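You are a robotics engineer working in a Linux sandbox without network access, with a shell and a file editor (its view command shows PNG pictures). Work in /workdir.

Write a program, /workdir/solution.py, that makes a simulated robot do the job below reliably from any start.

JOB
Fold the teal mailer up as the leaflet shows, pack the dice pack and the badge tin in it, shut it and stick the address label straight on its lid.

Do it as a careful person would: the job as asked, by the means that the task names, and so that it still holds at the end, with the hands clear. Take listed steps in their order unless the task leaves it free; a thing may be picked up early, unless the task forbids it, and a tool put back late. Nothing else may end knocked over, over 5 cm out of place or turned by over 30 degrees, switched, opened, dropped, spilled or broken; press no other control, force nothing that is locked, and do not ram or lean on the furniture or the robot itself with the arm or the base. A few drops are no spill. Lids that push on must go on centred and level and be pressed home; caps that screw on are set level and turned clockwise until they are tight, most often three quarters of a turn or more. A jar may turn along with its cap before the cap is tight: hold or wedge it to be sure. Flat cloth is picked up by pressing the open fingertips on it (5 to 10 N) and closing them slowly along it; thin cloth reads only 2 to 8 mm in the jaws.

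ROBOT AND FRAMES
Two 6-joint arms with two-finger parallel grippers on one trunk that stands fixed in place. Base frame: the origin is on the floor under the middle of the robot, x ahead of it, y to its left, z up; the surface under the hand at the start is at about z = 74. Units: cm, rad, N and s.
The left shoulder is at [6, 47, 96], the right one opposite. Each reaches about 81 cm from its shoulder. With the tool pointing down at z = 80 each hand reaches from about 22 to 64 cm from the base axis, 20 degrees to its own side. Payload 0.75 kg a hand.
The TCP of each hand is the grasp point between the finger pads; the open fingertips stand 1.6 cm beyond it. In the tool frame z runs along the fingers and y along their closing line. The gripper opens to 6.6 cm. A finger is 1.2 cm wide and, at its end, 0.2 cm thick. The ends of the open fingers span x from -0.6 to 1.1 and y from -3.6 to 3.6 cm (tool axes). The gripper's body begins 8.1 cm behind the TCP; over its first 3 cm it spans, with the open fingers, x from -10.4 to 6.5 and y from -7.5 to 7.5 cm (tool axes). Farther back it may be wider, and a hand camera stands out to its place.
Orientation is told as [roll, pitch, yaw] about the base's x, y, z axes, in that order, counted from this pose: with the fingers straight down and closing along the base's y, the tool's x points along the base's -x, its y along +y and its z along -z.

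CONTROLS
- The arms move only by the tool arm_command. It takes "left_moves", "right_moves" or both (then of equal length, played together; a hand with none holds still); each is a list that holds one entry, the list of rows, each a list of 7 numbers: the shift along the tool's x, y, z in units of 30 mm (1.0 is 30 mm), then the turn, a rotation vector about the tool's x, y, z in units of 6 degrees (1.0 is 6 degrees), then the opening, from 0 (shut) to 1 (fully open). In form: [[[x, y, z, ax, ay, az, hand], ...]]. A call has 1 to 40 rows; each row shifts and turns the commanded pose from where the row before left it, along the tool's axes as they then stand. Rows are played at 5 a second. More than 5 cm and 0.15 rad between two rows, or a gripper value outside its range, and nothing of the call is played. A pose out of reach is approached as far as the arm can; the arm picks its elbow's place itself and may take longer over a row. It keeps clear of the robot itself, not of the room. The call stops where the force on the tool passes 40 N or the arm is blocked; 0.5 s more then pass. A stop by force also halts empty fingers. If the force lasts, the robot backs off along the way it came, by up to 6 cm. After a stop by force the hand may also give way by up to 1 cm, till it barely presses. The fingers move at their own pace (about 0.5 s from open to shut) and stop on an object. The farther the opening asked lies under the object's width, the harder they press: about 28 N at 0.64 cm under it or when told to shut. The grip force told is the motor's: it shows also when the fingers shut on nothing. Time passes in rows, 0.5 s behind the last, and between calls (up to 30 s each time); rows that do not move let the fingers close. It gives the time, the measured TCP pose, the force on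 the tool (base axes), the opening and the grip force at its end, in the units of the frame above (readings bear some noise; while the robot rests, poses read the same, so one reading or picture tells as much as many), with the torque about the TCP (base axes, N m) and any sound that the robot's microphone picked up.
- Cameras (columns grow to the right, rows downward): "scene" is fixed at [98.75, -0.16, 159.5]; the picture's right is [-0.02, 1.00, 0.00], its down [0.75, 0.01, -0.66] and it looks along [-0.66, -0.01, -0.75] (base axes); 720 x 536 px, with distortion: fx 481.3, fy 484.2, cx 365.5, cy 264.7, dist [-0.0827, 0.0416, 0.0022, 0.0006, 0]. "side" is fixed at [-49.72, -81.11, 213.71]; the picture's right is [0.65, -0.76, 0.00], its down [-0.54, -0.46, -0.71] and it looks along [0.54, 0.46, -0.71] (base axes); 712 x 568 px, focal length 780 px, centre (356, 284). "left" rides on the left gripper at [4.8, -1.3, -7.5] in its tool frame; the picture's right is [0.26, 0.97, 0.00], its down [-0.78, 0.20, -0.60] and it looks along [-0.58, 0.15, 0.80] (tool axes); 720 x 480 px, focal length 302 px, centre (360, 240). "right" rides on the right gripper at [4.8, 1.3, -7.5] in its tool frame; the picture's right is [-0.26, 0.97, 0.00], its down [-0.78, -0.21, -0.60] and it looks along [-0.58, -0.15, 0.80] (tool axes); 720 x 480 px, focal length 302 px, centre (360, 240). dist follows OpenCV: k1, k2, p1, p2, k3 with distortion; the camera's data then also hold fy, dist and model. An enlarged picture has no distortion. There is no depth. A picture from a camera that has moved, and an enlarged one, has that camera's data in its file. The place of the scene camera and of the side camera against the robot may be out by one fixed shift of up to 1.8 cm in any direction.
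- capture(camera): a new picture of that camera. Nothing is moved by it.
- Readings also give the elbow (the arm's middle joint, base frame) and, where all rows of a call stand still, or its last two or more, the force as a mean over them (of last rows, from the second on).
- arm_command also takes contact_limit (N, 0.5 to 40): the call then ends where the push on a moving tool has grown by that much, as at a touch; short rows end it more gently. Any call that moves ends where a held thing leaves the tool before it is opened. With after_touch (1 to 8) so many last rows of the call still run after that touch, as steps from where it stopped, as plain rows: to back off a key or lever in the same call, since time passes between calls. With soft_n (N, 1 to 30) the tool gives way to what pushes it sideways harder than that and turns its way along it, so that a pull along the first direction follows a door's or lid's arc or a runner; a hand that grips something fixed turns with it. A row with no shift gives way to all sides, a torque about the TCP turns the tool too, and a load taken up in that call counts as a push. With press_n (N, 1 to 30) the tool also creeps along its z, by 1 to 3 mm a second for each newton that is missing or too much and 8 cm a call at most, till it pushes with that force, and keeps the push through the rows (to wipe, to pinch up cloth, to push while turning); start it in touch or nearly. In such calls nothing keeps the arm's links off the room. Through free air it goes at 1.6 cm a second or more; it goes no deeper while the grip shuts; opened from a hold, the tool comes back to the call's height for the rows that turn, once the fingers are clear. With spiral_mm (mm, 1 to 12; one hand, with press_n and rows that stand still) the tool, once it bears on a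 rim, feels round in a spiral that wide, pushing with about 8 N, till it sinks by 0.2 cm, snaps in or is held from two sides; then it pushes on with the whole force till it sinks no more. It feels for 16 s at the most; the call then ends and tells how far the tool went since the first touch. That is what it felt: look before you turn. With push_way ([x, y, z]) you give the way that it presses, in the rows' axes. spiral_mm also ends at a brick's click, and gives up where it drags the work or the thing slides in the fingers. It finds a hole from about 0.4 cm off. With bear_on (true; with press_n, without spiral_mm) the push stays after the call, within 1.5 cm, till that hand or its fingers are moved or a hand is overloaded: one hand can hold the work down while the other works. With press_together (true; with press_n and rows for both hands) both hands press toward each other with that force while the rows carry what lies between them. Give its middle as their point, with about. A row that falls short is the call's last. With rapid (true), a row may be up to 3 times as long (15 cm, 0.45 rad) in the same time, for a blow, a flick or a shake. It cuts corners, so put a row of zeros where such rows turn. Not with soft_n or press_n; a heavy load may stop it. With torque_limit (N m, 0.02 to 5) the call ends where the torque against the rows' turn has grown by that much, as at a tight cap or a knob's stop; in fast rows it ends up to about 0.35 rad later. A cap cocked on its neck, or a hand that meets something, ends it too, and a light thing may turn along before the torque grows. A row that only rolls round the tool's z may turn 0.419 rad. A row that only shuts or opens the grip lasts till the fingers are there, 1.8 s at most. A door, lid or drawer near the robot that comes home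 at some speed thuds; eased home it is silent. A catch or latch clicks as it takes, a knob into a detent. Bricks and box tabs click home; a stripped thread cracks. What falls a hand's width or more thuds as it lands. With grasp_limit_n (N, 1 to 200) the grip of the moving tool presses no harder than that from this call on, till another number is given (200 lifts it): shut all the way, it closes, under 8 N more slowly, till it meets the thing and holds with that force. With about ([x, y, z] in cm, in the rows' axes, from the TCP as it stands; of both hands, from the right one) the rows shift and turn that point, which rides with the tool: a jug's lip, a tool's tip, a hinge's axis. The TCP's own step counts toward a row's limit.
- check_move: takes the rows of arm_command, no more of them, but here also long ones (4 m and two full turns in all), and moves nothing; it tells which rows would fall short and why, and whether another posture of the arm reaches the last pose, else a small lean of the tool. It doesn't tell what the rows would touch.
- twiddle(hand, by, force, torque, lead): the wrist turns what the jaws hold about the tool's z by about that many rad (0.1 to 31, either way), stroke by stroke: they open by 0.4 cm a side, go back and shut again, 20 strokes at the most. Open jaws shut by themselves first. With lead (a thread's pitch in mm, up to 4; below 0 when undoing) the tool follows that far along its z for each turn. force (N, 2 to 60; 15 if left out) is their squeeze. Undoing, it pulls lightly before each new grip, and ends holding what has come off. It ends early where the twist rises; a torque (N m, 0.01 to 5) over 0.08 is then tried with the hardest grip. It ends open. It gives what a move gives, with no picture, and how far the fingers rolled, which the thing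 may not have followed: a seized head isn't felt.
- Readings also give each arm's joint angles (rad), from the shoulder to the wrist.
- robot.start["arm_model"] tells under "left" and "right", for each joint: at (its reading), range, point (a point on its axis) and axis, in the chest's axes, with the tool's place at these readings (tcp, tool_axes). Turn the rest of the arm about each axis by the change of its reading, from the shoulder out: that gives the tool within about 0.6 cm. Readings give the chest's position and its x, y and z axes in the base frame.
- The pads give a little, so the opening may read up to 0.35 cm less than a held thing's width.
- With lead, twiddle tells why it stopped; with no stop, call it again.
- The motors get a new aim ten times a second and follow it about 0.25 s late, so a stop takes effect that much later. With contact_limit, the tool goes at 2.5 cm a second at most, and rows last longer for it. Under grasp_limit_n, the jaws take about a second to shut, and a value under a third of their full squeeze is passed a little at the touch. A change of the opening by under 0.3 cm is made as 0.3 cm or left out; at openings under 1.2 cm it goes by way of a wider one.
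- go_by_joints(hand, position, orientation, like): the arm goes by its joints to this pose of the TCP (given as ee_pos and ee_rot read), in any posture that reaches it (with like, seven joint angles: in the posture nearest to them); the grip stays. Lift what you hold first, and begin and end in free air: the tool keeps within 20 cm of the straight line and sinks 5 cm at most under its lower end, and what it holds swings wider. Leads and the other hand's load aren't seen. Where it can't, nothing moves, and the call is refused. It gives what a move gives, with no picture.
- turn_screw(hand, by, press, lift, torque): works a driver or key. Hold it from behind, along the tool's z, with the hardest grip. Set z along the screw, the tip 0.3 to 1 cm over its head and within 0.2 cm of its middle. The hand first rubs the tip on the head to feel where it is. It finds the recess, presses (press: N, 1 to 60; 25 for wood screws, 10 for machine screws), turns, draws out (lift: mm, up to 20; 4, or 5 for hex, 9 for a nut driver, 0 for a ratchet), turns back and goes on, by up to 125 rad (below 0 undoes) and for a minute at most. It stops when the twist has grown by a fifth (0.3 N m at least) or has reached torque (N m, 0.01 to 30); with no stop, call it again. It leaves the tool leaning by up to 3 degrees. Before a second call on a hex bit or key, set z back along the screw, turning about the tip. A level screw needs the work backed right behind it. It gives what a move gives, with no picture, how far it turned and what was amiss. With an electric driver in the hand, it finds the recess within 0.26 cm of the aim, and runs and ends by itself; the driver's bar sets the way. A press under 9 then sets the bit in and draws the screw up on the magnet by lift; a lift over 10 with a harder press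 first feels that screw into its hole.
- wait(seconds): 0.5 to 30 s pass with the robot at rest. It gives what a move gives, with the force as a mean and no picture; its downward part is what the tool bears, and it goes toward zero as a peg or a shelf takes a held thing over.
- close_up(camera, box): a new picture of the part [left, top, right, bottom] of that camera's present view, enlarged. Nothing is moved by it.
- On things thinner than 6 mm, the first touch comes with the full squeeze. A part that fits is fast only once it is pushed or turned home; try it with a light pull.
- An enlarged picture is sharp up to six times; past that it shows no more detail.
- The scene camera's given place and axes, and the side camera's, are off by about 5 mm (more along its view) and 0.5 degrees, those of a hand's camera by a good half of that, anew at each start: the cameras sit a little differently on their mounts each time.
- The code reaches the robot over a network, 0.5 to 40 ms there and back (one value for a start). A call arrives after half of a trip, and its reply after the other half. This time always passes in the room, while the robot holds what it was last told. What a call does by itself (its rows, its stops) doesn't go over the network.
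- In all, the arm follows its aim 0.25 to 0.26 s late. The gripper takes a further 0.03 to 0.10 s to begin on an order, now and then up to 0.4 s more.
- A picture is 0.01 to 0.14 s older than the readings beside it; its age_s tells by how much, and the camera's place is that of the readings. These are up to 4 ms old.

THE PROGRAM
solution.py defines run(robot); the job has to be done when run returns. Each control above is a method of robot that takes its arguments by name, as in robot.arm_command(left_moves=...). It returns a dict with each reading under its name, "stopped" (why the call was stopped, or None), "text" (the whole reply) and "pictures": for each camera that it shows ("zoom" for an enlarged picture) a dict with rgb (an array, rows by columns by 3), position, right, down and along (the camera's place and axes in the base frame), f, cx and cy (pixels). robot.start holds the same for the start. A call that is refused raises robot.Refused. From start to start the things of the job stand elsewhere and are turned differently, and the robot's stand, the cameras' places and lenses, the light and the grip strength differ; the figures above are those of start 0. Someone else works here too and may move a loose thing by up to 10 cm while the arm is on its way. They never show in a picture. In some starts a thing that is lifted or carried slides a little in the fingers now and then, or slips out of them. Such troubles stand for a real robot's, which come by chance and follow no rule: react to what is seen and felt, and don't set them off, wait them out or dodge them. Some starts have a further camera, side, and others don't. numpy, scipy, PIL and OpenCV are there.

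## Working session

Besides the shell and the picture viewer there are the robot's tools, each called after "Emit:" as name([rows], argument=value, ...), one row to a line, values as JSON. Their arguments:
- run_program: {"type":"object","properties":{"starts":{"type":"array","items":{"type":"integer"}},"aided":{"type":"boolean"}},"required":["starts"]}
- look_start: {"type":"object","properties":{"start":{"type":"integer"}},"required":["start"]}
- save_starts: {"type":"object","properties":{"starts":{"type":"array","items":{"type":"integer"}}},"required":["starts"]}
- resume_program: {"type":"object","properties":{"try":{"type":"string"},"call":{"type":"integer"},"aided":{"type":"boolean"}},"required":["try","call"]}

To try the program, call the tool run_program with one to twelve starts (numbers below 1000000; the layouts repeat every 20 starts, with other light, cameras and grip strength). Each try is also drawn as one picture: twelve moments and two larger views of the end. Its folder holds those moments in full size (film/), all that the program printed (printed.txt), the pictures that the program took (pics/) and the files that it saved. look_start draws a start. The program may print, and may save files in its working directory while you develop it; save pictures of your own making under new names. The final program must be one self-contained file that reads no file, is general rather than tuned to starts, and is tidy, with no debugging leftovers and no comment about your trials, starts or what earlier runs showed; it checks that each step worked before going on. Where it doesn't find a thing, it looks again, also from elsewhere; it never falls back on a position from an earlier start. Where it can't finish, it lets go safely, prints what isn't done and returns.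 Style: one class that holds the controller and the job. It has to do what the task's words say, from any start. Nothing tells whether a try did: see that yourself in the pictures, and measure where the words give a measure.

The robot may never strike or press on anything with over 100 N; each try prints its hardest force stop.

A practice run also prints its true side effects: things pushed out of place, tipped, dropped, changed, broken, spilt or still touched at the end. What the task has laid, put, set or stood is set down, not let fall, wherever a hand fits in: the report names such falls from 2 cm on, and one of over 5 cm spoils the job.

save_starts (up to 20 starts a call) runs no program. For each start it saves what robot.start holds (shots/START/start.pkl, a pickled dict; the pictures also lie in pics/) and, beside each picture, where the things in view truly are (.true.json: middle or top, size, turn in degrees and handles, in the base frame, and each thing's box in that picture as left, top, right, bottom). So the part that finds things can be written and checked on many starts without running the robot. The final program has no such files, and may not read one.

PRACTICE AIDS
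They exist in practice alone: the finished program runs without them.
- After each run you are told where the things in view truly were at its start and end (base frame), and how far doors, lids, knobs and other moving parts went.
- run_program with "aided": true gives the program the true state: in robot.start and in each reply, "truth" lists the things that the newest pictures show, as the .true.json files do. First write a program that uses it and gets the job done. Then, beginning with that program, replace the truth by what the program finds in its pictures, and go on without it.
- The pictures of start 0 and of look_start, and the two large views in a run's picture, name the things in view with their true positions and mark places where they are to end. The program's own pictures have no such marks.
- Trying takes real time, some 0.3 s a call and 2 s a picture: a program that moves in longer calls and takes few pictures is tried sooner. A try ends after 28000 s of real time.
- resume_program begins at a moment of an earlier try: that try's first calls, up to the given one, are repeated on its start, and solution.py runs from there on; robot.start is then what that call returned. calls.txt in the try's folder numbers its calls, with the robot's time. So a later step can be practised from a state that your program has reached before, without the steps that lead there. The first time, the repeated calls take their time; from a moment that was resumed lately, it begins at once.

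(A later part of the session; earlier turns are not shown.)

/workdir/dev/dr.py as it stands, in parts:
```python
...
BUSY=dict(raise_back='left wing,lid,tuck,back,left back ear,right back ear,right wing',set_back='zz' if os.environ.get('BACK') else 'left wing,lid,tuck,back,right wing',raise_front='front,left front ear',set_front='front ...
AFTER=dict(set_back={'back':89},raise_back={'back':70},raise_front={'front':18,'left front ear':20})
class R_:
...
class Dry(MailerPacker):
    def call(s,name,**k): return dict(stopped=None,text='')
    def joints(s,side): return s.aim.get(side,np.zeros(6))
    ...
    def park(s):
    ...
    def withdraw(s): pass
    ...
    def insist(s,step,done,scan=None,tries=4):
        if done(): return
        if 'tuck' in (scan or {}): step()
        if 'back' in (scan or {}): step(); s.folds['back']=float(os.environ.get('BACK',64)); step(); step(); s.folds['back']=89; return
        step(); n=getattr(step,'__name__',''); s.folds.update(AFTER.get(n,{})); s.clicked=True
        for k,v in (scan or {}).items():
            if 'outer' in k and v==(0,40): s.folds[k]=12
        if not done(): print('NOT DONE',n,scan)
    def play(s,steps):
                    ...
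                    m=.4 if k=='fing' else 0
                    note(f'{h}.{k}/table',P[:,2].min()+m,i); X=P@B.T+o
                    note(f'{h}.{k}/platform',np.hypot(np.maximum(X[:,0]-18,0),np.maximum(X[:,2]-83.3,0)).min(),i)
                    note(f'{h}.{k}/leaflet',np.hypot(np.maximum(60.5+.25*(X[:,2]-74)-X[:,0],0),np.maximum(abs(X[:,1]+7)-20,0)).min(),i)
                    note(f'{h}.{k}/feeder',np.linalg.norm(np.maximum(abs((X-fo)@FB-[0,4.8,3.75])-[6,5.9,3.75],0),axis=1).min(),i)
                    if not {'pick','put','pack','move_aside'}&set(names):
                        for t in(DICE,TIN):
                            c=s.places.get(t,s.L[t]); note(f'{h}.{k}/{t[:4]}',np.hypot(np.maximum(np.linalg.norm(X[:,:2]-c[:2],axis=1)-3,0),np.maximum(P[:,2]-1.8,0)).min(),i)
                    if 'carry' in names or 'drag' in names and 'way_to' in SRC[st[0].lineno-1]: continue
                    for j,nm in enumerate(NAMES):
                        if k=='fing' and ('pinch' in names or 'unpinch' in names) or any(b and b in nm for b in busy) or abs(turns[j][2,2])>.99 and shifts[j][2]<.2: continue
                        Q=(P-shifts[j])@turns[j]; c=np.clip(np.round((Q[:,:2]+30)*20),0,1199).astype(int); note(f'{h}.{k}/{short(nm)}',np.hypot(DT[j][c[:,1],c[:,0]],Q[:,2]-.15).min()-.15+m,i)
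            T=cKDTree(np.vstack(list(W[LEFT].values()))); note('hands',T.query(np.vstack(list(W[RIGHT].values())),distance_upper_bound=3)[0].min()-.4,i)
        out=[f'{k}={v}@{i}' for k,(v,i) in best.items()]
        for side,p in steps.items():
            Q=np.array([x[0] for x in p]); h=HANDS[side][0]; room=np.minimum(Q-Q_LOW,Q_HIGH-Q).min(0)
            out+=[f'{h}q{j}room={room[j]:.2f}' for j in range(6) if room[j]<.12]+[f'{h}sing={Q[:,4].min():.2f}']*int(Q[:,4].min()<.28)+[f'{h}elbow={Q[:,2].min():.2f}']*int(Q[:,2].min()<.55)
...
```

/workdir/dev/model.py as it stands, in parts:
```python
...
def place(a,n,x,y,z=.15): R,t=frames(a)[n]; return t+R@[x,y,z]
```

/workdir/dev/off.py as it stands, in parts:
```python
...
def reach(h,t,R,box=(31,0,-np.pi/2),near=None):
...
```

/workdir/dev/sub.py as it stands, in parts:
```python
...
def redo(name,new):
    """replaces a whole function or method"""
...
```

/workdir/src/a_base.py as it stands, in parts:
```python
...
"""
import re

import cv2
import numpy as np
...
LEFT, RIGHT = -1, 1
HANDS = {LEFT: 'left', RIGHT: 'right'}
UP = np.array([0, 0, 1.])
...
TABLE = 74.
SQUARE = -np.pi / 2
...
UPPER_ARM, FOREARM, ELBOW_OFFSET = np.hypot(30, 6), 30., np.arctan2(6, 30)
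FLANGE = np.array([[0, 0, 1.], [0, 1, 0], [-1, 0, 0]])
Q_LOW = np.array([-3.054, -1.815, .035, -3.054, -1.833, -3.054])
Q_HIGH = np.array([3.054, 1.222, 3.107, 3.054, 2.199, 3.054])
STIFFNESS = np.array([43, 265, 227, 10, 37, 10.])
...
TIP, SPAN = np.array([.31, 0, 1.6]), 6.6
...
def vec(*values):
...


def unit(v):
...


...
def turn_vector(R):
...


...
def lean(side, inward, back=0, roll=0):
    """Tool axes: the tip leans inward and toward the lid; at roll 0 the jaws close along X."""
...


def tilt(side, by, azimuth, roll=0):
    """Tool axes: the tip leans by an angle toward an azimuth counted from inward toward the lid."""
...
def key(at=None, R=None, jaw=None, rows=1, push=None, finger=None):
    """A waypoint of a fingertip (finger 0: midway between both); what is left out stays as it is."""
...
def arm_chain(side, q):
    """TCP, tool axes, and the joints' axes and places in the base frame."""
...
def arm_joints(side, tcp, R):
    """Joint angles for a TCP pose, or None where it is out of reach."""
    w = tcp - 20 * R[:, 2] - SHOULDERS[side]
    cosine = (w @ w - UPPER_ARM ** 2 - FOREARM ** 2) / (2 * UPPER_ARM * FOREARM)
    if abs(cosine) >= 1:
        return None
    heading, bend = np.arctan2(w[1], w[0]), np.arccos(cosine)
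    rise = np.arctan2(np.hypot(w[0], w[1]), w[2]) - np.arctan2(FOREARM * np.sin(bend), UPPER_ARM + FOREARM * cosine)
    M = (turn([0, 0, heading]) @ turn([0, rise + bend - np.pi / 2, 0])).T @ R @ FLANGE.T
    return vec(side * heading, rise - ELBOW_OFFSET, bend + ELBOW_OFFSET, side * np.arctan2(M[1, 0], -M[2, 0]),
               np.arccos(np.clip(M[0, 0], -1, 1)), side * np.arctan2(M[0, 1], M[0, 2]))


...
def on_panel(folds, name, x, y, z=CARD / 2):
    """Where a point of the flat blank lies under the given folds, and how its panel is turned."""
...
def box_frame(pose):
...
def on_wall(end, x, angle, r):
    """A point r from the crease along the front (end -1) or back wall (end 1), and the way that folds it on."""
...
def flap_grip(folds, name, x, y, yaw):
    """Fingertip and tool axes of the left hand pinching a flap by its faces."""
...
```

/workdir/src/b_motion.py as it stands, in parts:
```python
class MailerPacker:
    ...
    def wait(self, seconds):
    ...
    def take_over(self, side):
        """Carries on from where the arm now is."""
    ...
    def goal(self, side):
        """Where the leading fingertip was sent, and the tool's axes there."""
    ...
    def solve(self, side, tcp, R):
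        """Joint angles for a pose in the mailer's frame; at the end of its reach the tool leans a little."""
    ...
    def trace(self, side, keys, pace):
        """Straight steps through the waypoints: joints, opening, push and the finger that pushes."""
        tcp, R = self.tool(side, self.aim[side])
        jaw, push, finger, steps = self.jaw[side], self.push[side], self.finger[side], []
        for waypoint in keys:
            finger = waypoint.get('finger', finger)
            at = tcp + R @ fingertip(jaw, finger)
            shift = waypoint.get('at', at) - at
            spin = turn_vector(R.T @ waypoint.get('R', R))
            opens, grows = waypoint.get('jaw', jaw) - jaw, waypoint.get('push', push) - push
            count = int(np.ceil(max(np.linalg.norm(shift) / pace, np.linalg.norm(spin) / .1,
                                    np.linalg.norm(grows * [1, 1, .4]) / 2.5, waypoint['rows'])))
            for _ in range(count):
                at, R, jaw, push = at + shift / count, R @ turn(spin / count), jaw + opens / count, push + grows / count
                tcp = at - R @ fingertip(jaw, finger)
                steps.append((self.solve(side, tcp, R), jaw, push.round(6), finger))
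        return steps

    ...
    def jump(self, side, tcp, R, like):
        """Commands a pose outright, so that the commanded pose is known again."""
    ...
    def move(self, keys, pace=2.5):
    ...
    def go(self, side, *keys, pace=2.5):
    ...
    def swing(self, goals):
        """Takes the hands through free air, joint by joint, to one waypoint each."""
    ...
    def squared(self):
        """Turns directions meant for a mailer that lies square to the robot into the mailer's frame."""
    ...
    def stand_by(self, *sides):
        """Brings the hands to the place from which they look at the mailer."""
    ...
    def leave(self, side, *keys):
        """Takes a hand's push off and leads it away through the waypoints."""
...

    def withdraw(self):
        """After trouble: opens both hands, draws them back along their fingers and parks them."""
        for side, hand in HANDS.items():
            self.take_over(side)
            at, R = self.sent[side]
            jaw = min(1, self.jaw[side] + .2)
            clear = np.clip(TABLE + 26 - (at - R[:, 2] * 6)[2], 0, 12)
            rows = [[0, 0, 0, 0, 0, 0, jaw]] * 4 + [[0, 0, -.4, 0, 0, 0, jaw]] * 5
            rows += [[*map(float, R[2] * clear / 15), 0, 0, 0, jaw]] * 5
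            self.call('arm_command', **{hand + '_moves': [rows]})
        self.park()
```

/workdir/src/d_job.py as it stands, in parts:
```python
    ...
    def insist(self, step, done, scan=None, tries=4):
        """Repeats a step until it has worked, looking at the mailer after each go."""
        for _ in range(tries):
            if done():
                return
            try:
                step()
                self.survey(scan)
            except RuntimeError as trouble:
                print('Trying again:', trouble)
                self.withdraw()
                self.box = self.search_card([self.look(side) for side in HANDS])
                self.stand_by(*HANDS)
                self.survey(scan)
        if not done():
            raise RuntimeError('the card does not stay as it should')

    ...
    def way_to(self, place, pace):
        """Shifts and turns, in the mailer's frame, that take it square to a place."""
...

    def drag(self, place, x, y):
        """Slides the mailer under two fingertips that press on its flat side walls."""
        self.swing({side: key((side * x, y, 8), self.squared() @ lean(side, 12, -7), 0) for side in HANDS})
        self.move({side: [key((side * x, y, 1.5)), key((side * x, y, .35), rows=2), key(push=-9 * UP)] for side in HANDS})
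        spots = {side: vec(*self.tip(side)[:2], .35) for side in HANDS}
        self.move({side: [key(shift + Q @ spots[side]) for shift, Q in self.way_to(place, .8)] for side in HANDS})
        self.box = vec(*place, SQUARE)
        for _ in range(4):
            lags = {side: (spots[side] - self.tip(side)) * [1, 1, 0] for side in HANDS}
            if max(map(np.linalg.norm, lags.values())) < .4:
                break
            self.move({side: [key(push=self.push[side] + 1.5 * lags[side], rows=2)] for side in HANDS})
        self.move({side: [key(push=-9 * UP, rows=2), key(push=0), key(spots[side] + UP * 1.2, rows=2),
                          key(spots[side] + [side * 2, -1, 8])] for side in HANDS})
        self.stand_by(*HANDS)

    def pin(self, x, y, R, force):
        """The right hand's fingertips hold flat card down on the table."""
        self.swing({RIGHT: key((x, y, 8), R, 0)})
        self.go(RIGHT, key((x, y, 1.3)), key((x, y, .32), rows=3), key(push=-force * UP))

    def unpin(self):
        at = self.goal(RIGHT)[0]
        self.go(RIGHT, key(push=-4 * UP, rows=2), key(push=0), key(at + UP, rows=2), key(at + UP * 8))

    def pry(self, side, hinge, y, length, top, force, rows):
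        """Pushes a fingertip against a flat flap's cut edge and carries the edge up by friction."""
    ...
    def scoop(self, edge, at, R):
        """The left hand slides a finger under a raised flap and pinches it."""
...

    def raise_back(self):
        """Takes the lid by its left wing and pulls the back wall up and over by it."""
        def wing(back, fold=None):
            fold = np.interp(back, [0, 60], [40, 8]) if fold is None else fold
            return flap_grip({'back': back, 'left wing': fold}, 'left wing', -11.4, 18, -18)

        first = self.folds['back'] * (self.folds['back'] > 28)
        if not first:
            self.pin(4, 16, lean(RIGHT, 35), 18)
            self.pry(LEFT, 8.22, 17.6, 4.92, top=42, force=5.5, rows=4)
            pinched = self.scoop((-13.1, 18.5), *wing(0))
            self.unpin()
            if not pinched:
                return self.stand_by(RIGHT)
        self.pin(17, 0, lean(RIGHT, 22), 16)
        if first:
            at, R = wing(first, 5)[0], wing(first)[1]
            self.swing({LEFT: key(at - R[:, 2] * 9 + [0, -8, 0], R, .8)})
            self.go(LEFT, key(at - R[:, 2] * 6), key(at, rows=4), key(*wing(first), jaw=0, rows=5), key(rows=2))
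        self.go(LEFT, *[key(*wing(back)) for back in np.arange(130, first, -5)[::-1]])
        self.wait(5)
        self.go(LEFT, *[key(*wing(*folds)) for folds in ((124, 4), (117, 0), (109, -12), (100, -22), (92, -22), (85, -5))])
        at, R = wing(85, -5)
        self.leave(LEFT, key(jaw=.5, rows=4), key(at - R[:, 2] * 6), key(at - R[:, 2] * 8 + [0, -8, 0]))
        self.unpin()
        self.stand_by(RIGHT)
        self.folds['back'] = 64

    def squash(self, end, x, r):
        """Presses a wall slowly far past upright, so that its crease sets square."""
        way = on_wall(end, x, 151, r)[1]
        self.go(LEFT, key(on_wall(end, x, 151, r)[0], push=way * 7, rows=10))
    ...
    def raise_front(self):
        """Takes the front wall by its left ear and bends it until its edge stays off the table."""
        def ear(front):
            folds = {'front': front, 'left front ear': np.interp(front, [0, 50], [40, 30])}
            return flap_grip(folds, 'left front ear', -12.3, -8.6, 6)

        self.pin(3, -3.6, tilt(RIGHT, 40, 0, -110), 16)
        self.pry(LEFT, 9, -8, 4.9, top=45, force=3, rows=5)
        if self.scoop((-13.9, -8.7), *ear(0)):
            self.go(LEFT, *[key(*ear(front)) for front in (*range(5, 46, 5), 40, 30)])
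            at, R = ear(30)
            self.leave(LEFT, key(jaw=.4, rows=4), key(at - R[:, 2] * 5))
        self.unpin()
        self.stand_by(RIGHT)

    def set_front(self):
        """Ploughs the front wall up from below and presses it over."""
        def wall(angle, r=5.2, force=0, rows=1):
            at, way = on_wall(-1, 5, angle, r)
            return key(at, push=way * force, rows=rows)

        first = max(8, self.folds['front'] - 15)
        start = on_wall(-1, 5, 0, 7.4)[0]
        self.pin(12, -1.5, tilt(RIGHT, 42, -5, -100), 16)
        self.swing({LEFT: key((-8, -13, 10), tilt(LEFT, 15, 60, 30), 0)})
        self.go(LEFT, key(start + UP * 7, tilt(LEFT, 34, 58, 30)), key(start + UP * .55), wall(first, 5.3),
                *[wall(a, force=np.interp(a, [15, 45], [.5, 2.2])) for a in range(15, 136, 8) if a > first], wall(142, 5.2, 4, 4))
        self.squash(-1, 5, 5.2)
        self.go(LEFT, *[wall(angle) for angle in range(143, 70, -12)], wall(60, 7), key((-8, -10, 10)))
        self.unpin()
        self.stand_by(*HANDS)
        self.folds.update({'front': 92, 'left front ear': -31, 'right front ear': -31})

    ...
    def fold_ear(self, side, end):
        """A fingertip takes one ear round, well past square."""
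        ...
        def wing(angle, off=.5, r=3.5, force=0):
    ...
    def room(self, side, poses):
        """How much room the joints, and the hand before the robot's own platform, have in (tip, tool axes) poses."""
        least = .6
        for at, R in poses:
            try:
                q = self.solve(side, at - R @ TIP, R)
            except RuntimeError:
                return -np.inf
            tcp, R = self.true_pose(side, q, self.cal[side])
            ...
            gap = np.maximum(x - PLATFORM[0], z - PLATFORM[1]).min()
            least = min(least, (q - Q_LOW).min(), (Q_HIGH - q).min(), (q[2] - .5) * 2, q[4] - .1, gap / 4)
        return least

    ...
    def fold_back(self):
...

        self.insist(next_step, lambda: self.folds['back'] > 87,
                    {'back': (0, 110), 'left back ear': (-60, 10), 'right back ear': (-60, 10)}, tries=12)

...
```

```bash
cd /workdir
python3 - <<'E'
import sys; sys.path.insert(0,'dev'); from sub import *
redo('solve','''    def solve(self, side, tcp, R, near=None):
        """Joint angles for a pose in the mailer's frame; at the end of a joint's range the tool turns a little."""
        origin, B = box_frame(self.box)
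        tip, R = origin + B @ (tcp + R @ TIP) - self.cal[side][6:9], B @ R
        offsets = self.cal[side][:6]
        q = arm_joints(side, tip - R @ TIP, R)
        if near is not None:
            q -= 2 * np.pi * np.round((q - offsets - near) / (2 * np.pi))

        def residuals(q):
            at, Q = arm_chain(side, q)[:2]
            return np.r_[(at + Q @ TIP - tip) * 2, turn_vector(R.T @ Q)]

        low, high = Q_LOW + offsets, Q_HIGH + offsets
        if (q < low).any() or (q > high).any():
            q = least_squares(residuals, np.clip(q, low + .01, high - .01), bounds=(low, high), max_nfev=30).x
            if np.linalg.norm(residuals(q)) > .3:
                raise RuntimeError(f'the {HANDS[side]} hand cannot reach {np.round(tcp, 1)}')
        return q - offsets
''')
sub("Q_LOW = np.array([-3.054, -1.815, .035, -3.054, -1.833, -3.054])\nQ_HIGH = np.array([3.054, 1.222, 3.107, 3.054, 2.199, 3.054])",
    "Q_LOW = np.array([-3., -1.78, .52, -3, -1.8, -3])\nQ_HIGH = np.array([3., 1.18, 3.07, 3, 2.16, 3])")
sub('''    """Joint angles for a TCP pose, or None where it is out of reach."""''','''    """Joint angles for a TCP pose; beyond its reach the arm is stretched toward it."""''')
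sub('''    cosine = (w @ w - UPPER_ARM ** 2 - FOREARM ** 2) / (2 * UPPER_ARM * FOREARM)
    if abs(cosine) >= 1:
        return None
''','''    cosine = np.clip((w @ w - UPPER_ARM ** 2 - FOREARM ** 2) / (2 * UPPER_ARM * FOREARM), -1, 1)
''')
sub("steps.append((self.solve(side, tcp, R), jaw, push.round(6), finger))","""q = self.solve(side, tcp, R, q)
                steps.append((q, jaw, push.round(6), finger))""")
sub("jaw, push, finger, steps = self.jaw[side], self.push[side], self.finger[side], []","q, jaw, push, finger, steps = self.aim[side], self.jaw[side], self.push[side], self.finger[side], []")
sub("least = min(least, (q - Q_LOW).min(), (Q_HIGH - q).min(), (q[2] - .5) * 2, q[4] - .1, gap / 4)",
    "strain = np.linalg.norm(turn_vector(R.T @ box_frame(self.box)[1] @ wanted))\n            least = min(least, (q - Q_LOW).min() - strain, (Q_HIGH - q).min() - strain, q[4] - .1, gap / 4)")
sub("""        for at, R in poses:
            try:
                q = self.solve(side, at - R @ TIP, R)""","""        for at, wanted in poses:
            try:
                q = self.solve(side, at - wanted @ TIP, wanted)""")
redo('withdraw','''    def withdraw(self):
        """Takes every push off, opens both hands, draws them back along their fingers and parks them."""
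        for side in HANDS:
            self.take_over(side)
            with suppress(RuntimeError):
                self.jump(side, self.sent[side][0] + UP * .7, self.sent[side][1], self.joints(side))
        for side, hand in HANDS.items():
            at, R = self.sent[side]
            jaw = min(1, self.jaw[side] + .2)
            clear = np.clip(TABLE + 26 - (at - R[:, 2] * 6)[2], 0, 12)
            rows = [[0, 0, 0, 0, 0, 0, jaw]] * 4 + [[0, 0, -.4, 0, 0, 0, jaw]] * 5
            rows += [[*map(float, R[2] * clear / 15), 0, 0, 0, jaw]] * 5
            self.call('arm_command', **{hand + '_moves': [rows]})
        self.park()
''')
sub("import re\n","import re\nfrom contextlib import suppress\n")
redo('drag','''    def drag(self, place, x, y):
        """Slides the mailer under two fingertips; it ends away from the robot, which takes up the joints' play."""
        def slide(spot):
            path = [spot] + [shift + Q @ spot for shift, Q in way]
            ways = [unit(b - a + 1e-6) * [1, 1, 0] for a, b in zip(path, path[1:])]
            return [key(at, push=2 * ahead - 6.5 * UP) for at, ahead in zip(path[1:], ways)]

        way = self.way_to((place[0] - 3, place[1]), .8)
        way += [(way[-1][0] + way[-1][1] @ [0, run, 0], way[-1][1]) for run in (.75, 1.5, 2.25, 3)]
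        self.swing({side: key((side * x, y, 8), self.squared() @ lean(side, 12, -7), 0) for side in HANDS})
        self.move({side: [key((side * x, y, 1.5)), key((side * x, y, .35), rows=2), key(push=-6.5 * UP)] for side in HANDS})
        spots = {side: vec(*self.tip(side)[:2], .35) for side in HANDS}
        self.move({side: slide(spots[side]) for side in HANDS})
        self.box = vec(*place, SQUARE)
        for _ in range(4):
            lags = {side: (spots[side] - self.tip(side)) * [1, 1, 0] for side in HANDS}
            if max(map(np.linalg.norm, lags.values())) < .4:
                break
            self.move({side: [key(push=self.push[side] + 1.5 * lags[side], rows=2)] for side in HANDS})
        self.move({side: [key(push=-6.5 * UP, rows=2), key(push=0), key(spots[side] + UP * 1.2, rows=2),
                          key(spots[side] + [side * 2, -1, 8])] for side in HANDS})
        self.stand_by(*HANDS)
''')
E
grep -n "def fold_ear(" -A22 src/d_job.py | head -5
```

```text
215:    def fold_ear(self, side, end):
216-        """A fingertip takes one ear round, well past square."""
217-        name = f"{HANDS[side]} {'front' if end < 0 else 'back'} ear"
218-        folds = {**self.folds, 'front': 90} if side == LEFT else self.folds
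219-
```

```bash
cd /workdir && python3 - <<'E'
import sys; sys.path.insert(0,'dev'); from sub import *
redo('fold_ear','''    def fold_ear(self, side, end):
        """A fingertip takes one ear round, well past square; at the back the hand passes the lid's wing."""
        name = f"{HANDS[side]} {'front' if end < 0 else 'back'} ear"
        folds = {**self.folds, 'front': 90} if side == LEFT else self.folds
        hand = ((48, 48, 48), (8, -5, -5), (15, 15, 15)) if end < 0 else ((49, 50, 52), (-10, 15, 23), (0, 2, 15))

        def ear(angle, off=.5, force=0):
            height = np.interp(angle, [90, 152], [1.9, 1.5])
            at, Q = on_panel({**folds, name: angle}, name, side * 12.2, end * (5.25 + height), -off)
            return key(at, tilt(side, *[np.interp(angle, [-10, 70, 140], row) for row in hand]), push=Q[:, 2] * force)

        start = ear(min(self.folds[name], 0))
        before = start['at'] + [0, end * 2.4, 0]
        self.swing({side: key((side * 19, before[1] * .6, 8), start['R'], 0)})
        self.go(side, key(before + [side * 3.5, 0, 4.5]), key(before + [side, 0, .5]), key(before), start,
                *[ear(angle, force=np.interp(angle, [0, 25], [0, .8])) for angle in np.linspace(0, 156, 14)])
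        self.wait(3)
        self.go(side, *[ear(angle) for angle in np.linspace(156, 75, 5)[1:]], key(ear(75, 6)['at'] + UP * 3))
        self.folds[name] = 90
''')
E
python3 dev/dr.py 0 .9 2,3,4,5,8 2>&1 | cut -c1-220 | grep -v "fing/table=0.[6-9]@[0-9]*$"; PEEK=set_back,3,scene dev/mk 3 3 065_start0 s95
```

```text
0 scoop<raise_back:910 37 lq5room=0.08
0 scoop<raise_back:911 22 lq5room=0.09
0 raise_back<next_step:937 26 l.rail/platform=0.7@25
0 drag<insist:873 9 l.rail/lw=-0.1@6 r.rail/rw=-0.1@6
0 raise_front<insist:986 12 lq5room=0.06
0 set_front<insist:1002 30 l.cam/platform=0.4@8
0 fold_ear<fold_ears:1056 21 l.fing/front=0.8@20
0 fold_ear<fold_ears:1056 21 r.fing/front=0.9@20
0 fold_ear<fold_ears:1056 21 r.big/leaflet=0.9@4
rows 1464
065_start0 call 95
```

```bash
cd /workdir && python3 - <<'E'
import sys; sys.path.insert(0,'dev'); from sub import *
sub("'drag' in names and 'way_to' in SRC","'drag' in names and 'slide(' in SRC")
sub("start = on_wall(-1, 5, 0, 7.4)[0]","start = on_wall(-1, 5, 0, 7)[0]")
E
PEEK=set_back,3,scene,right dev/mk 3 3 065_start0 s95
```

```text
065_start0 call 95
```

Emit:
resume_program(try="065_start0", call=95, aided=true)

```text
start 0: the program ran to its end; ended at 287 s after 111 calls; force stops 0; side effects: none; picture: runs/066_start0/film.png
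truly, at the start (base frame, cm): teal mailer middle [31.5, -7.6, 74.1], turned -61.0 degrees; dice pack middle [35.1, 44.7, 74.9], turned 44.0 degrees; teal mailer inside top [31.9, -7.4, 74.3], turned -61.0 degrees; badge tin middle [57.7, 34.7, 74.8], turned 121.0 degrees; address label middle [46.2, -41.4, 81.5], turned -125.0 degrees; teal mailer left back ear middle [33.2, 6.3, 74.1], turned to 0.0 degrees (shut 90.0, open 0.0); teal mailer left lid wing middle [41.0, 9.5, 74.1], turned to 0.0 degrees (shut 90.0, open 0.0); teal mailer left inner wall middle [22.4, 8.8, 74.1], turned to 0.0 degrees (shut 90.0, open 0.0); teal mailer left wall top middle [24.0, 6.0, 74.1], turned to 0.0 degrees (shut 90.0, open 0.0); teal mailer back wall middle [38.8, -3.6, 74.1], turned to -0.0 degrees (shut 90.0, open 0.0); teal mailer right outer wall middle [37.5, -18.4, 74.1], turned to -0.0 degrees (shut 90.0, open 0.0); teal mailer left outer wall middle [25.6, 3.1, 74.1], turned to -0.0 degrees (shut 90.0, open 0.0); teal mailer front wall middle [24.2, -11.7, 74.1], turned to 0.0 degrees (shut 90.0, open 0.0); teal mailer right back ear middle [44.2, -13.6, 74.1], turned to 0.0 degrees (shut 90.0, open 0.0); teal mailer right front ear middle [29.8, -21.6, 74.1], turned to -0.0 degrees (shut 90.0, open 0.0); teal mailer right wall top middle [39.1, -21.3, 74.1], turned to 0.0 degrees (shut 90.0, open 0.0)
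truly, at the end (base frame, cm): teal mailer middle [34.6, 2.1, 74.1], turned -89.0 degrees; dice pack middle [35.1, 44.7, 74.9], turned 44.0 degrees; teal mailer inside top [35.0, 2.1, 74.3], turned -89.0 degrees; badge tin middle [57.7, 34.7, 74.8], turned 121.0 degrees; address label middle [46.2, -41.4, 81.5], turned -125.0 degrees; teal mailer left lid wing middle [37.4, 12.5, 85.0], turned to 2.5 degrees (shut 90.0, open 0.0); teal mailer right lid wing middle [38.0, -8.2, 85.1], turned to -0.3 degrees (shut 90.0, open 0.0); teal mailer tuck flap middle [35.5, 2.1, 92.5], turned to 0.1 degrees (shut 90.0, open 0.0); teal mailer left inner wall middle [34.1, 20.9, 74.2], turned to 0.4 degrees (shut 90.0, open 0.0); teal mailer left wall top middle [34.2, 17.6, 74.2], turned to -0.3 degrees (shut 90.0, open 0.0); teal mailer left back ear middle [40.7, 13.2, 77.1], turned to -34.1 degrees (shut 90.0, open 0.0); teal mailer right inner wall middle [35.0, -16.8, 74.1], turned to 0.4 degrees (shut 90.0, open 0.0); teal mailer left outer wall middle [34.2, 14.3, 74.2], turned to 0.2 degrees (shut 90.0, open 0.0); teal mailer lid middle [37.8, 2.1, 85.0], turned to 11.1 degrees (shut 90.0, open 0.0); teal mailer right wall top middle [35.0, -13.5, 74.2], turned to -0.5 degrees (shut 90.0, open 0.0); teal mailer left front ear middle [26.1, 13.2, 74.2], turned to 0.1 degrees (shut 90.0, open 0.0)
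truly, parts that move: teal mailer left back ear turns from 90 (shut) to 0 (open) degrees: 0 at the start, -71 to 0.4 on the way, -34.1 at the end; teal mailer left lid wing turns from 90 (shut) to 0 (open) degrees: 0 at the start, -5.4 to 39.9 on the way, 2.5 at the end; teal mailer left inner wall turns from 90 (shut) to 0 (open) degrees: 0 at the start, 0 to 0.6 on the way, 0.4 at the end; teal mailer left wall top turns from 90 (shut) to 0 (open) degrees: 0 at the start, -0.4 to 0.7 on the way, -0.3 at the end; teal mailer back wall turns from 90 (shut) to 0 (open) degrees: -0 at the start, -0.1 to 160.5 on the way, 96.1 at the end; teal mailer right outer wall turns from 90 (shut) to 0 (open) degrees: -0 at the start, -0.3 to 2.5 on the way, 0 at the end; teal mailer left outer wall turns from 90 (shut) to 0 (open) degrees: -0 at the start, -0.1 to 0.2 on the way, 0.2 at the end; teal mailer front wall turns from 90 (shut) to 0 (open) degrees: 0 at the start, 0 to 0.4 on the way, 0.4 at the end
```

```bash
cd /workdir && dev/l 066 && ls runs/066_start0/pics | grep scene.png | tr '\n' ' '
```

```text
/workdir/runs/066_start0
== 3 folding the back wall @95 t=228 cpu=0
98 L [-19.4 -3.1 16.8] [0.1 0.0 0.1] 1.67 [-10 3 -1]
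101 L [-20.6 2.9 16.4] [0.2 0 0] 0.00 [-9 2 0]
104 L [-20.3 10.2 15.6] [0.1 -0.1 0.0] 0.00 [-12 2 1]
107 L [-20.1 17.8 14.8] [-0.1 0.1 0.2] 0.00 [-13 1 1]
110 L [-12.7 17.6 13.7] [0.3 -0.1 0.0] 0.00 [-14 4 2]
113 L [-5.8 17.6 12.7] [0.2 -0.1 0.0] 0.00 [-14 6 3]
116 L [-5.1 11.4 13.4] [0.2 0.2 0.1] 0.00 [15 -7 -4] bw=68
119 L [-4.7 6.9 13.3] [-0.2 0.4 0.1] 0.00 [0 0 -6] bw=80 row=2 l=15
122 L [-4.1 3.5 11.5] [-0.1 0.3 0.1] 0.00 [4 -1 5] bw=94 row=-0
125 L [-4.1 2.1 8.4] [-0.1 0.5 0.1] 0.00 [-9 8 2] bw=110
128 L [-3.8 1.4 4.7] [0.2 -0.3 0.2] 0.00 [2 0 7] bw=134 l=14
131 L [-3.7 1.4 3.9] [0.3 -0.3 0.4] 0.00 [5 -2 12] bw=139 rbe=-4 lbe=-4
134 L [-3.6 1.3 3.8] [0.4 -0.2 0.6] 0.00 [4 1 14] bw=142 rbe=-9 lbe=-9
137 L [-3.6 1.1 3.5] [0.4 -0.3 0.5] 0.00 [8 -3 15] bw=145 rbe=-16 lbe=-16
140 L [-3.6 0.9 3.3] [0.4 -0.3 0.5] 0.00 [9 -4 12] bw=146 rbe=-21 lbe=-21
143 L [-3.6 0.8 3.2] [0.4 -0.3 0.6] 0.00 [10 -4 15] bw=148 rbe=-26 lbe=-26
146 L [-3.6 0.7 3.0] [0.4 -0.3 0.4] 0.00 [12 -6 15] rbe=-29 lbe=-29
149 L [-3.6 0.7 3.0] [0.4 -0.3 0.5] 0.00 [4 0 13] rbe=-34 lbe=-34
152 L [-3.7 0.7 2.8] [0.3 -0.3 0.4] 0.00 [7 -3 15] rbe=-40 lbe=-40
155 L [-3.6 0.6 2.7] [0.4 -0.3 0.4] 0.00 [12 -7 13] bw=154 rbe=-49 lbe=-49
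158 L [-3.7 0.3 2.4] [0.3 -0.5 0.2] 0.00 [10 -5 13] bw=158 rbe=-60 lbe=-60
162 L [-3.8 1.7 3.6] [0.2 0.1 0.3] 0.00 [-1 0 -7] bw=140 rbe=-34 lbe=-34
165 L [-4.0 2.3 8.0] [0.0 0.0 0.1] 0.00 [-1 1 -7] bw=110
168 L [-4.0 5.1 14.0] [0 0.1 0] 0.00 [-1 0 -7] bw=96
171 L [-5.6 11.6 14.0] [-0.1 -0.1 0.1] 0.00 [-17 11 0]
174 L [-10.9 14.0 14.8] [-0.2 0.1 0.2] 0.00 [18 -7 -3]
177 L [-17.6 14.0 15.9] [0.0 0.1 0.3] 0.00 [16 -4 -3]
180 L [-20.0 9.3 16.4] [0.3 0.0 0.1] 0.00 [13 -2 -4]
183 L [-20.5 2.7 17.0] [0.2 0.2 0.3] 0.00 [11 -2 -3]
186 L [-20.7 -1.9 17.1] [0.3 0.1 0.1] 0.00 [10 -3 -1]
189 R [17.1 0.3 0.3] [0.1 0.3 0.0] 0.00 [-1 0 4]
192 R [17.3 0.2 3.8] [0.3 0.2 0.1] 0.00 [3 3 -8]
195 R [17.2 0.2 8.3] [0.2 0.2 0.0] 0.00 [0 0 -8]
200 set_back [0 0.0 0.5] 391 81 4 | bw 103/96 lbe -38/-34 rbe -39/-34
PRINT The mailer is folded packed shut and labelled.
END 206 t 287.4
122_scene.png 125_scene.png 128_scene.png 131_scene.png 134_scene.png 137_scene.png 140_scene.png 143_scene.png 146_scene.png 149_scene.png 152_scene.png 155_scene.png 158_scene.png 161_scene.png 164_scene.png 167_scene.png 170_scene.png 173_scene.png 176_scene.png 179_scene.png 182_scene.png 186_scene.png 189_scene.png 192_scene.png 195_scene.png 198_scene.png 201_scene.png 204_scene.png 207_scene.png 210_scene.png 213_scene.png 216_scene.png 219_scene.png 
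```

```bash
cd /workdir && dev/rd 065_start0 118 129; ls runs/065_start0/film; python3 dev/ov.py 065_start0 116 117 129 130
```

```text
118 swing 289 | L w6.59 F 8 -5 -2 @ -14.6 -6.5 16.1 e 0.2 -0.1 0.1 | R w0.00 F -6 -5 5 @ 2.9 -3.4 8.1 e -0.1 0.2 0.1
119 pin 291 | L w6.59 F 8 -4 -3 @ -14.6 -6.5 16.1 e 0.2 -0.1 0.1 | R w0.00 F -1 1 21 @ 2.8 -3.6 0.5 e -0.2 0.0 0.2
120 swing 293 | L w4.60 F -8 8 4 @ -15.3 -8.1 7.0 e 0.1 -0.1 0.0 | R w0.00 F 2 4 21 @ 2.7 -3.6 0.7 e -0.3 0.0 0.3
121 pry 296 | L w4.58 F -8 9 10 @ -13.3 -8.8 -0.1 e 0.7 -0.8 -0.1 | R w0.00 F 1 3 22 @ 2.7 -3.6 0.6 e -0.3 0.0 0.3
122 pry 298 | L w4.60 F 9 -8 -7 @ -15.4 -7.7 5.1 e 0.0 0.3 0.1 | R w0.00 F 0 2 23 @ 3.0 -3.4 0.6 e -0.0 0.2 0.3
123 swing 304 | L w2.58 F 7 -4 -9 @ -15.6 -8.9 6.2 e 0.2 0.0 0.2 | R w0.00 F 0 2 23 @ 3.0 -3.3 0.6 e -0.0 0.3 0.3
124 scoop 308 | L w0.00 F 2 -3 4 @ -11.2 -8.3 2.4 e 0.2 0.3 0.1 | R w0.00 F -0 1 23 @ 3.0 -3.3 0.6 e -0.0 0.3 0.3
125 leave 310 | L w2.60 F 8 -5 -8 @ -15.9 -9.0 6.2 e 0.2 0.3 0.1 | R w0.00 F -0 0 23 @ 3.0 -3.3 0.6 e -0.0 0.3 0.3
126 swing 317 | L w6.59 F 2 -0 -6 @ -14.9 -6.8 16.1 e 0.2 0.0 0.1 | R w0.00 F -1 1 22 @ 2.9 -3.4 0.6 e -0.1 0.2 0.3
127 unpin 319 | L w6.59 F 2 -1 -6 @ -14.9 -6.8 16.2 e 0.2 0.1 0.2 | R w0.00 F 2 1 -8 @ 2.9 -3.5 8.4 e -0.1 0.1 0.1
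128 swing 325 | L w6.59 F 2 -1 -5 @ -14.8 -6.7 16.3 e 0.2 0.1 0.3 | R w6.59 F 10 7 -5 @ 15.0 -7.1 16.0 e 0.1 0.0 -0.0
00_0s.png
01_29s.png
02_68s.png
03_85s.png
04_103s.png
05_169s.png
06_206s.png
07_261s.png
08_308s.png
09_361s.png
10_455s.png
11_506s.png
```

View /workdir/v/a.png

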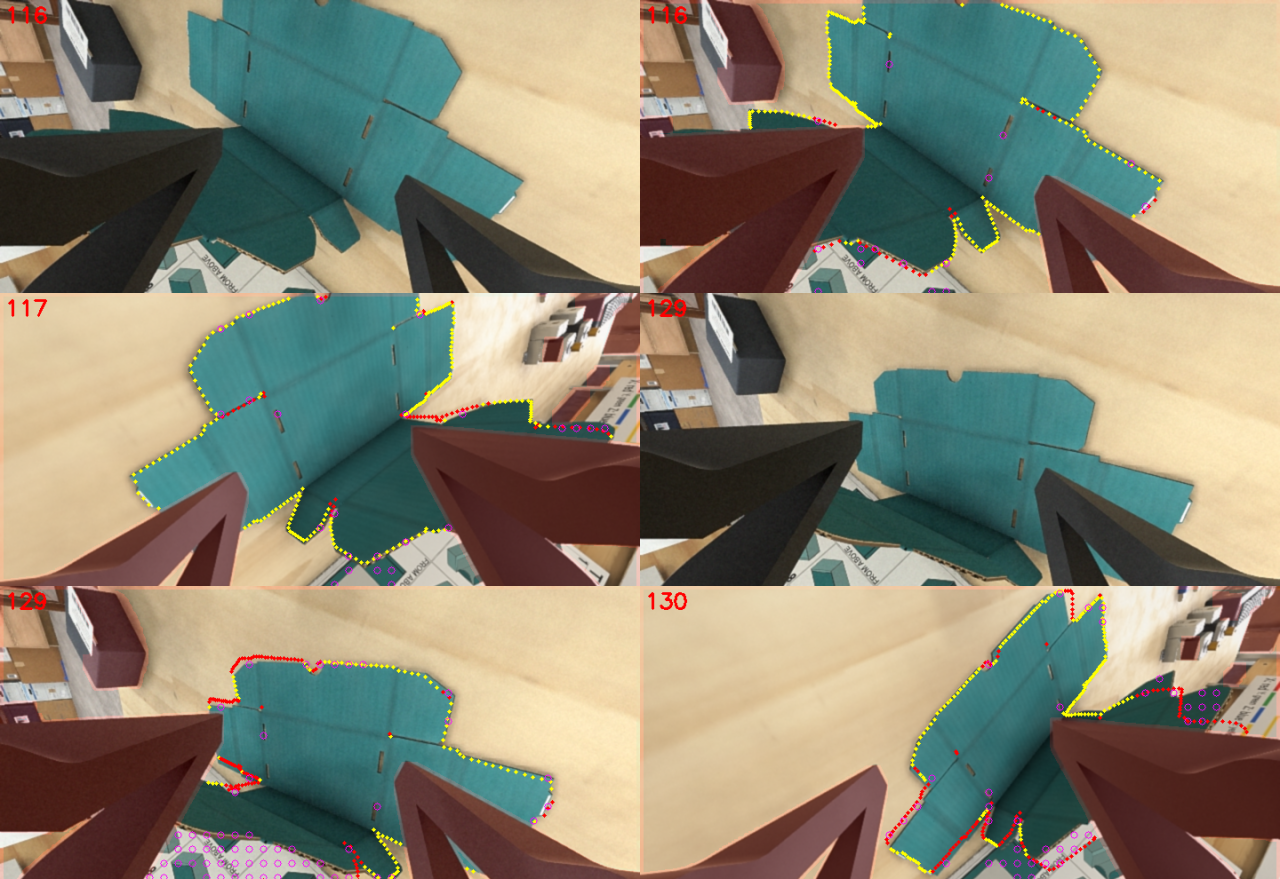

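```bash
cd /workdir && python3 - <<'E'
import sys; sys.path.insert(0,'dev'); from sub import *
redo('raise_back','''    def raise_back(self):
        """Takes the lid by its left wing and pulls the back wall up and over by it, sparing the lid's crease."""
        def wing(back, fold=None):
            fold = np.interp(back, [0, 60], [40, 8]) if fold is None else fold
            return flap_grip({'back': back, 'lid': max(-7, -back / 3), 'left wing': fold}, 'left wing', -11.4, 18, -18)

        first = self.folds['back'] * (self.folds['back'] > 28)
        if not first:
            self.pin(4, 16, lean(RIGHT, 35), 18)
            self.pry(LEFT, 8.22, 17.6, 4.92, top=42, force=5.5, rows=4)
            pinched = self.scoop((-13.1, 18.5), *wing(0))
            self.unpin()
            if not pinched:
                return self.stand_by(RIGHT)
        self.pin_base()
        if first:
            at, R = wing(first, 5)[0], wing(first)[1]
            self.swing({LEFT: key(at - R[:, 2] * 9 + [0, -8, 0], R, .8)})
            self.go(LEFT, key(at - R[:, 2] * 6), key(at, rows=4), key(*wing(first), jaw=0, rows=5), key(rows=2))
        self.go(LEFT, *[key(*wing(back)) for back in np.arange(75, first, -5)[::-1]], key(rows=5), key(*wing(62), rows=2))
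        self.unpin()
        self.pin(17, 0, lean(RIGHT, 22), 16)
        self.go(LEFT, *[key(*wing(back)) for back in range(67, 133, 5)])
        self.wait(5)
        self.go(LEFT, *[key(*wing(*folds)) for folds in ((125, 4), (117, 0), (109, -12), (100, -22), (92, -22), (85, -5))])
        at, R = wing(85, -5)
        self.leave(LEFT, key(jaw=.5, rows=4), key(at - R[:, 2] * 6), key(at - R[:, 2] * 8 + [0, -8, 0]))
        self.unpin()
        self.stand_by(RIGHT)
        self.folds['back'] = 68
''')
sub("""        self.pin(3, -3.6, tilt(RIGHT, 40, 0, -110), 16)
        self.pry(LEFT, 9, -8""","""        self.pin_base()
        self.pry(LEFT, 9, -8""")
sub("""    def unpin(self):
        at = self.goal(RIGHT)[0]
        self.go(RIGHT, key(push=-4 * UP, rows=2), key(push=0), key(at + UP, rows=2), key(at + UP * 8))
""","""    def pin_base(self):
        self.pin(4, -3.6, tilt(RIGHT, 48, 10, -105), 16)

    def unpin(self):
        at = self.goal(RIGHT)[0]
        self.go(RIGHT, key(push=-4 * UP, rows=2), key(push=0), key(at + UP, rows=2), key(at + UP * 3), key(at + [4, -2, 7]))
""")
sub("""        self.swing({RIGHT: key((x, y, 8), R, 0)})
        self.go(RIGHT, key((x, y, 1.3)),""","""        self.swing({RIGHT: key((x + 4, y - 2, 7.5), R, 0)})
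        self.go(RIGHT, key((x, y, 3.3)), key((x, y, 1.3)),""")
sub("{'back': (0, 110), 'left back ear'","{'back': (0, 110), 'lid': (-4, 28), 'left back ear'")
sub("AFTER=dict(set_back={'back':89}","AFTER=dict(set_back={'back':89}") 
sub("step(); step(); s.folds['back']=89; return","step(); step(); s.folds.update(back=float(os.environ.get('B2',89)),lid=float(os.environ.get('LID',0))); return")
E
B2=96 LID=10 python3 dev/dr.py 0 1.5 3,4 2>&1 | cut -c1-220 | grep -v "fing/table=[01].[0-9]@[0-9]*$"
```

```text
0 scoop<raise_back:913 37 lq5room=0.08
0 scoop<raise_back:914 22 l.fing/table=1.0@4 l.rail/table=1.4@4 lq5room=0.09
0 pin<pin_base:886 45 rq5room=0.00
0 pin<pin_base:887 10 r.rail/platform=1.2@0 r.fing/table=0.9@9 rq5room=0.00
0 unpin<raise_back:894 9 r.fing/table=0.9@2 rq5room=0.00
0 raise_back<next_step:943 14 l.rail/platform=0.9@13
0 drag<insist:871 7 l.rail/lw=1.2@2 r.rail/rw=1.2@2
0 drag<insist:880 9 l.rail/lw=1.1@4 r.rail/rw=1.1@4
0 pin<pin_base:887 10 r.rail/rw=0.3@2 r.rail/lid=1.1@2 r.fing/table=0.8@6 r.cam/table=1.3@9
0 pry<raise_front:906 10 l.fing/table=1.4@0 l.big/lw=-0.1@2
0 raise_front<insist:992 12 lq5room=0.06
0 unpin<raise_front:894 9 r.fing/table=0.8@0 r.rail/rw=0.7@6 r.cam/table=1.3@2
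0 set_front<insist:1008 30 l.cam/platform=0.8@8 l.big/tuck=-0.1@29 l.big/lid=-0.1@29
0 squash<set_front:34 1 l.big/lid=-0.1@0 l.big/tuck=-0.1@0
0 set_front<insist:1011 15 l.big/lid=-0.1@2 l.big/tuck=-0.1@2
rows 1082
```

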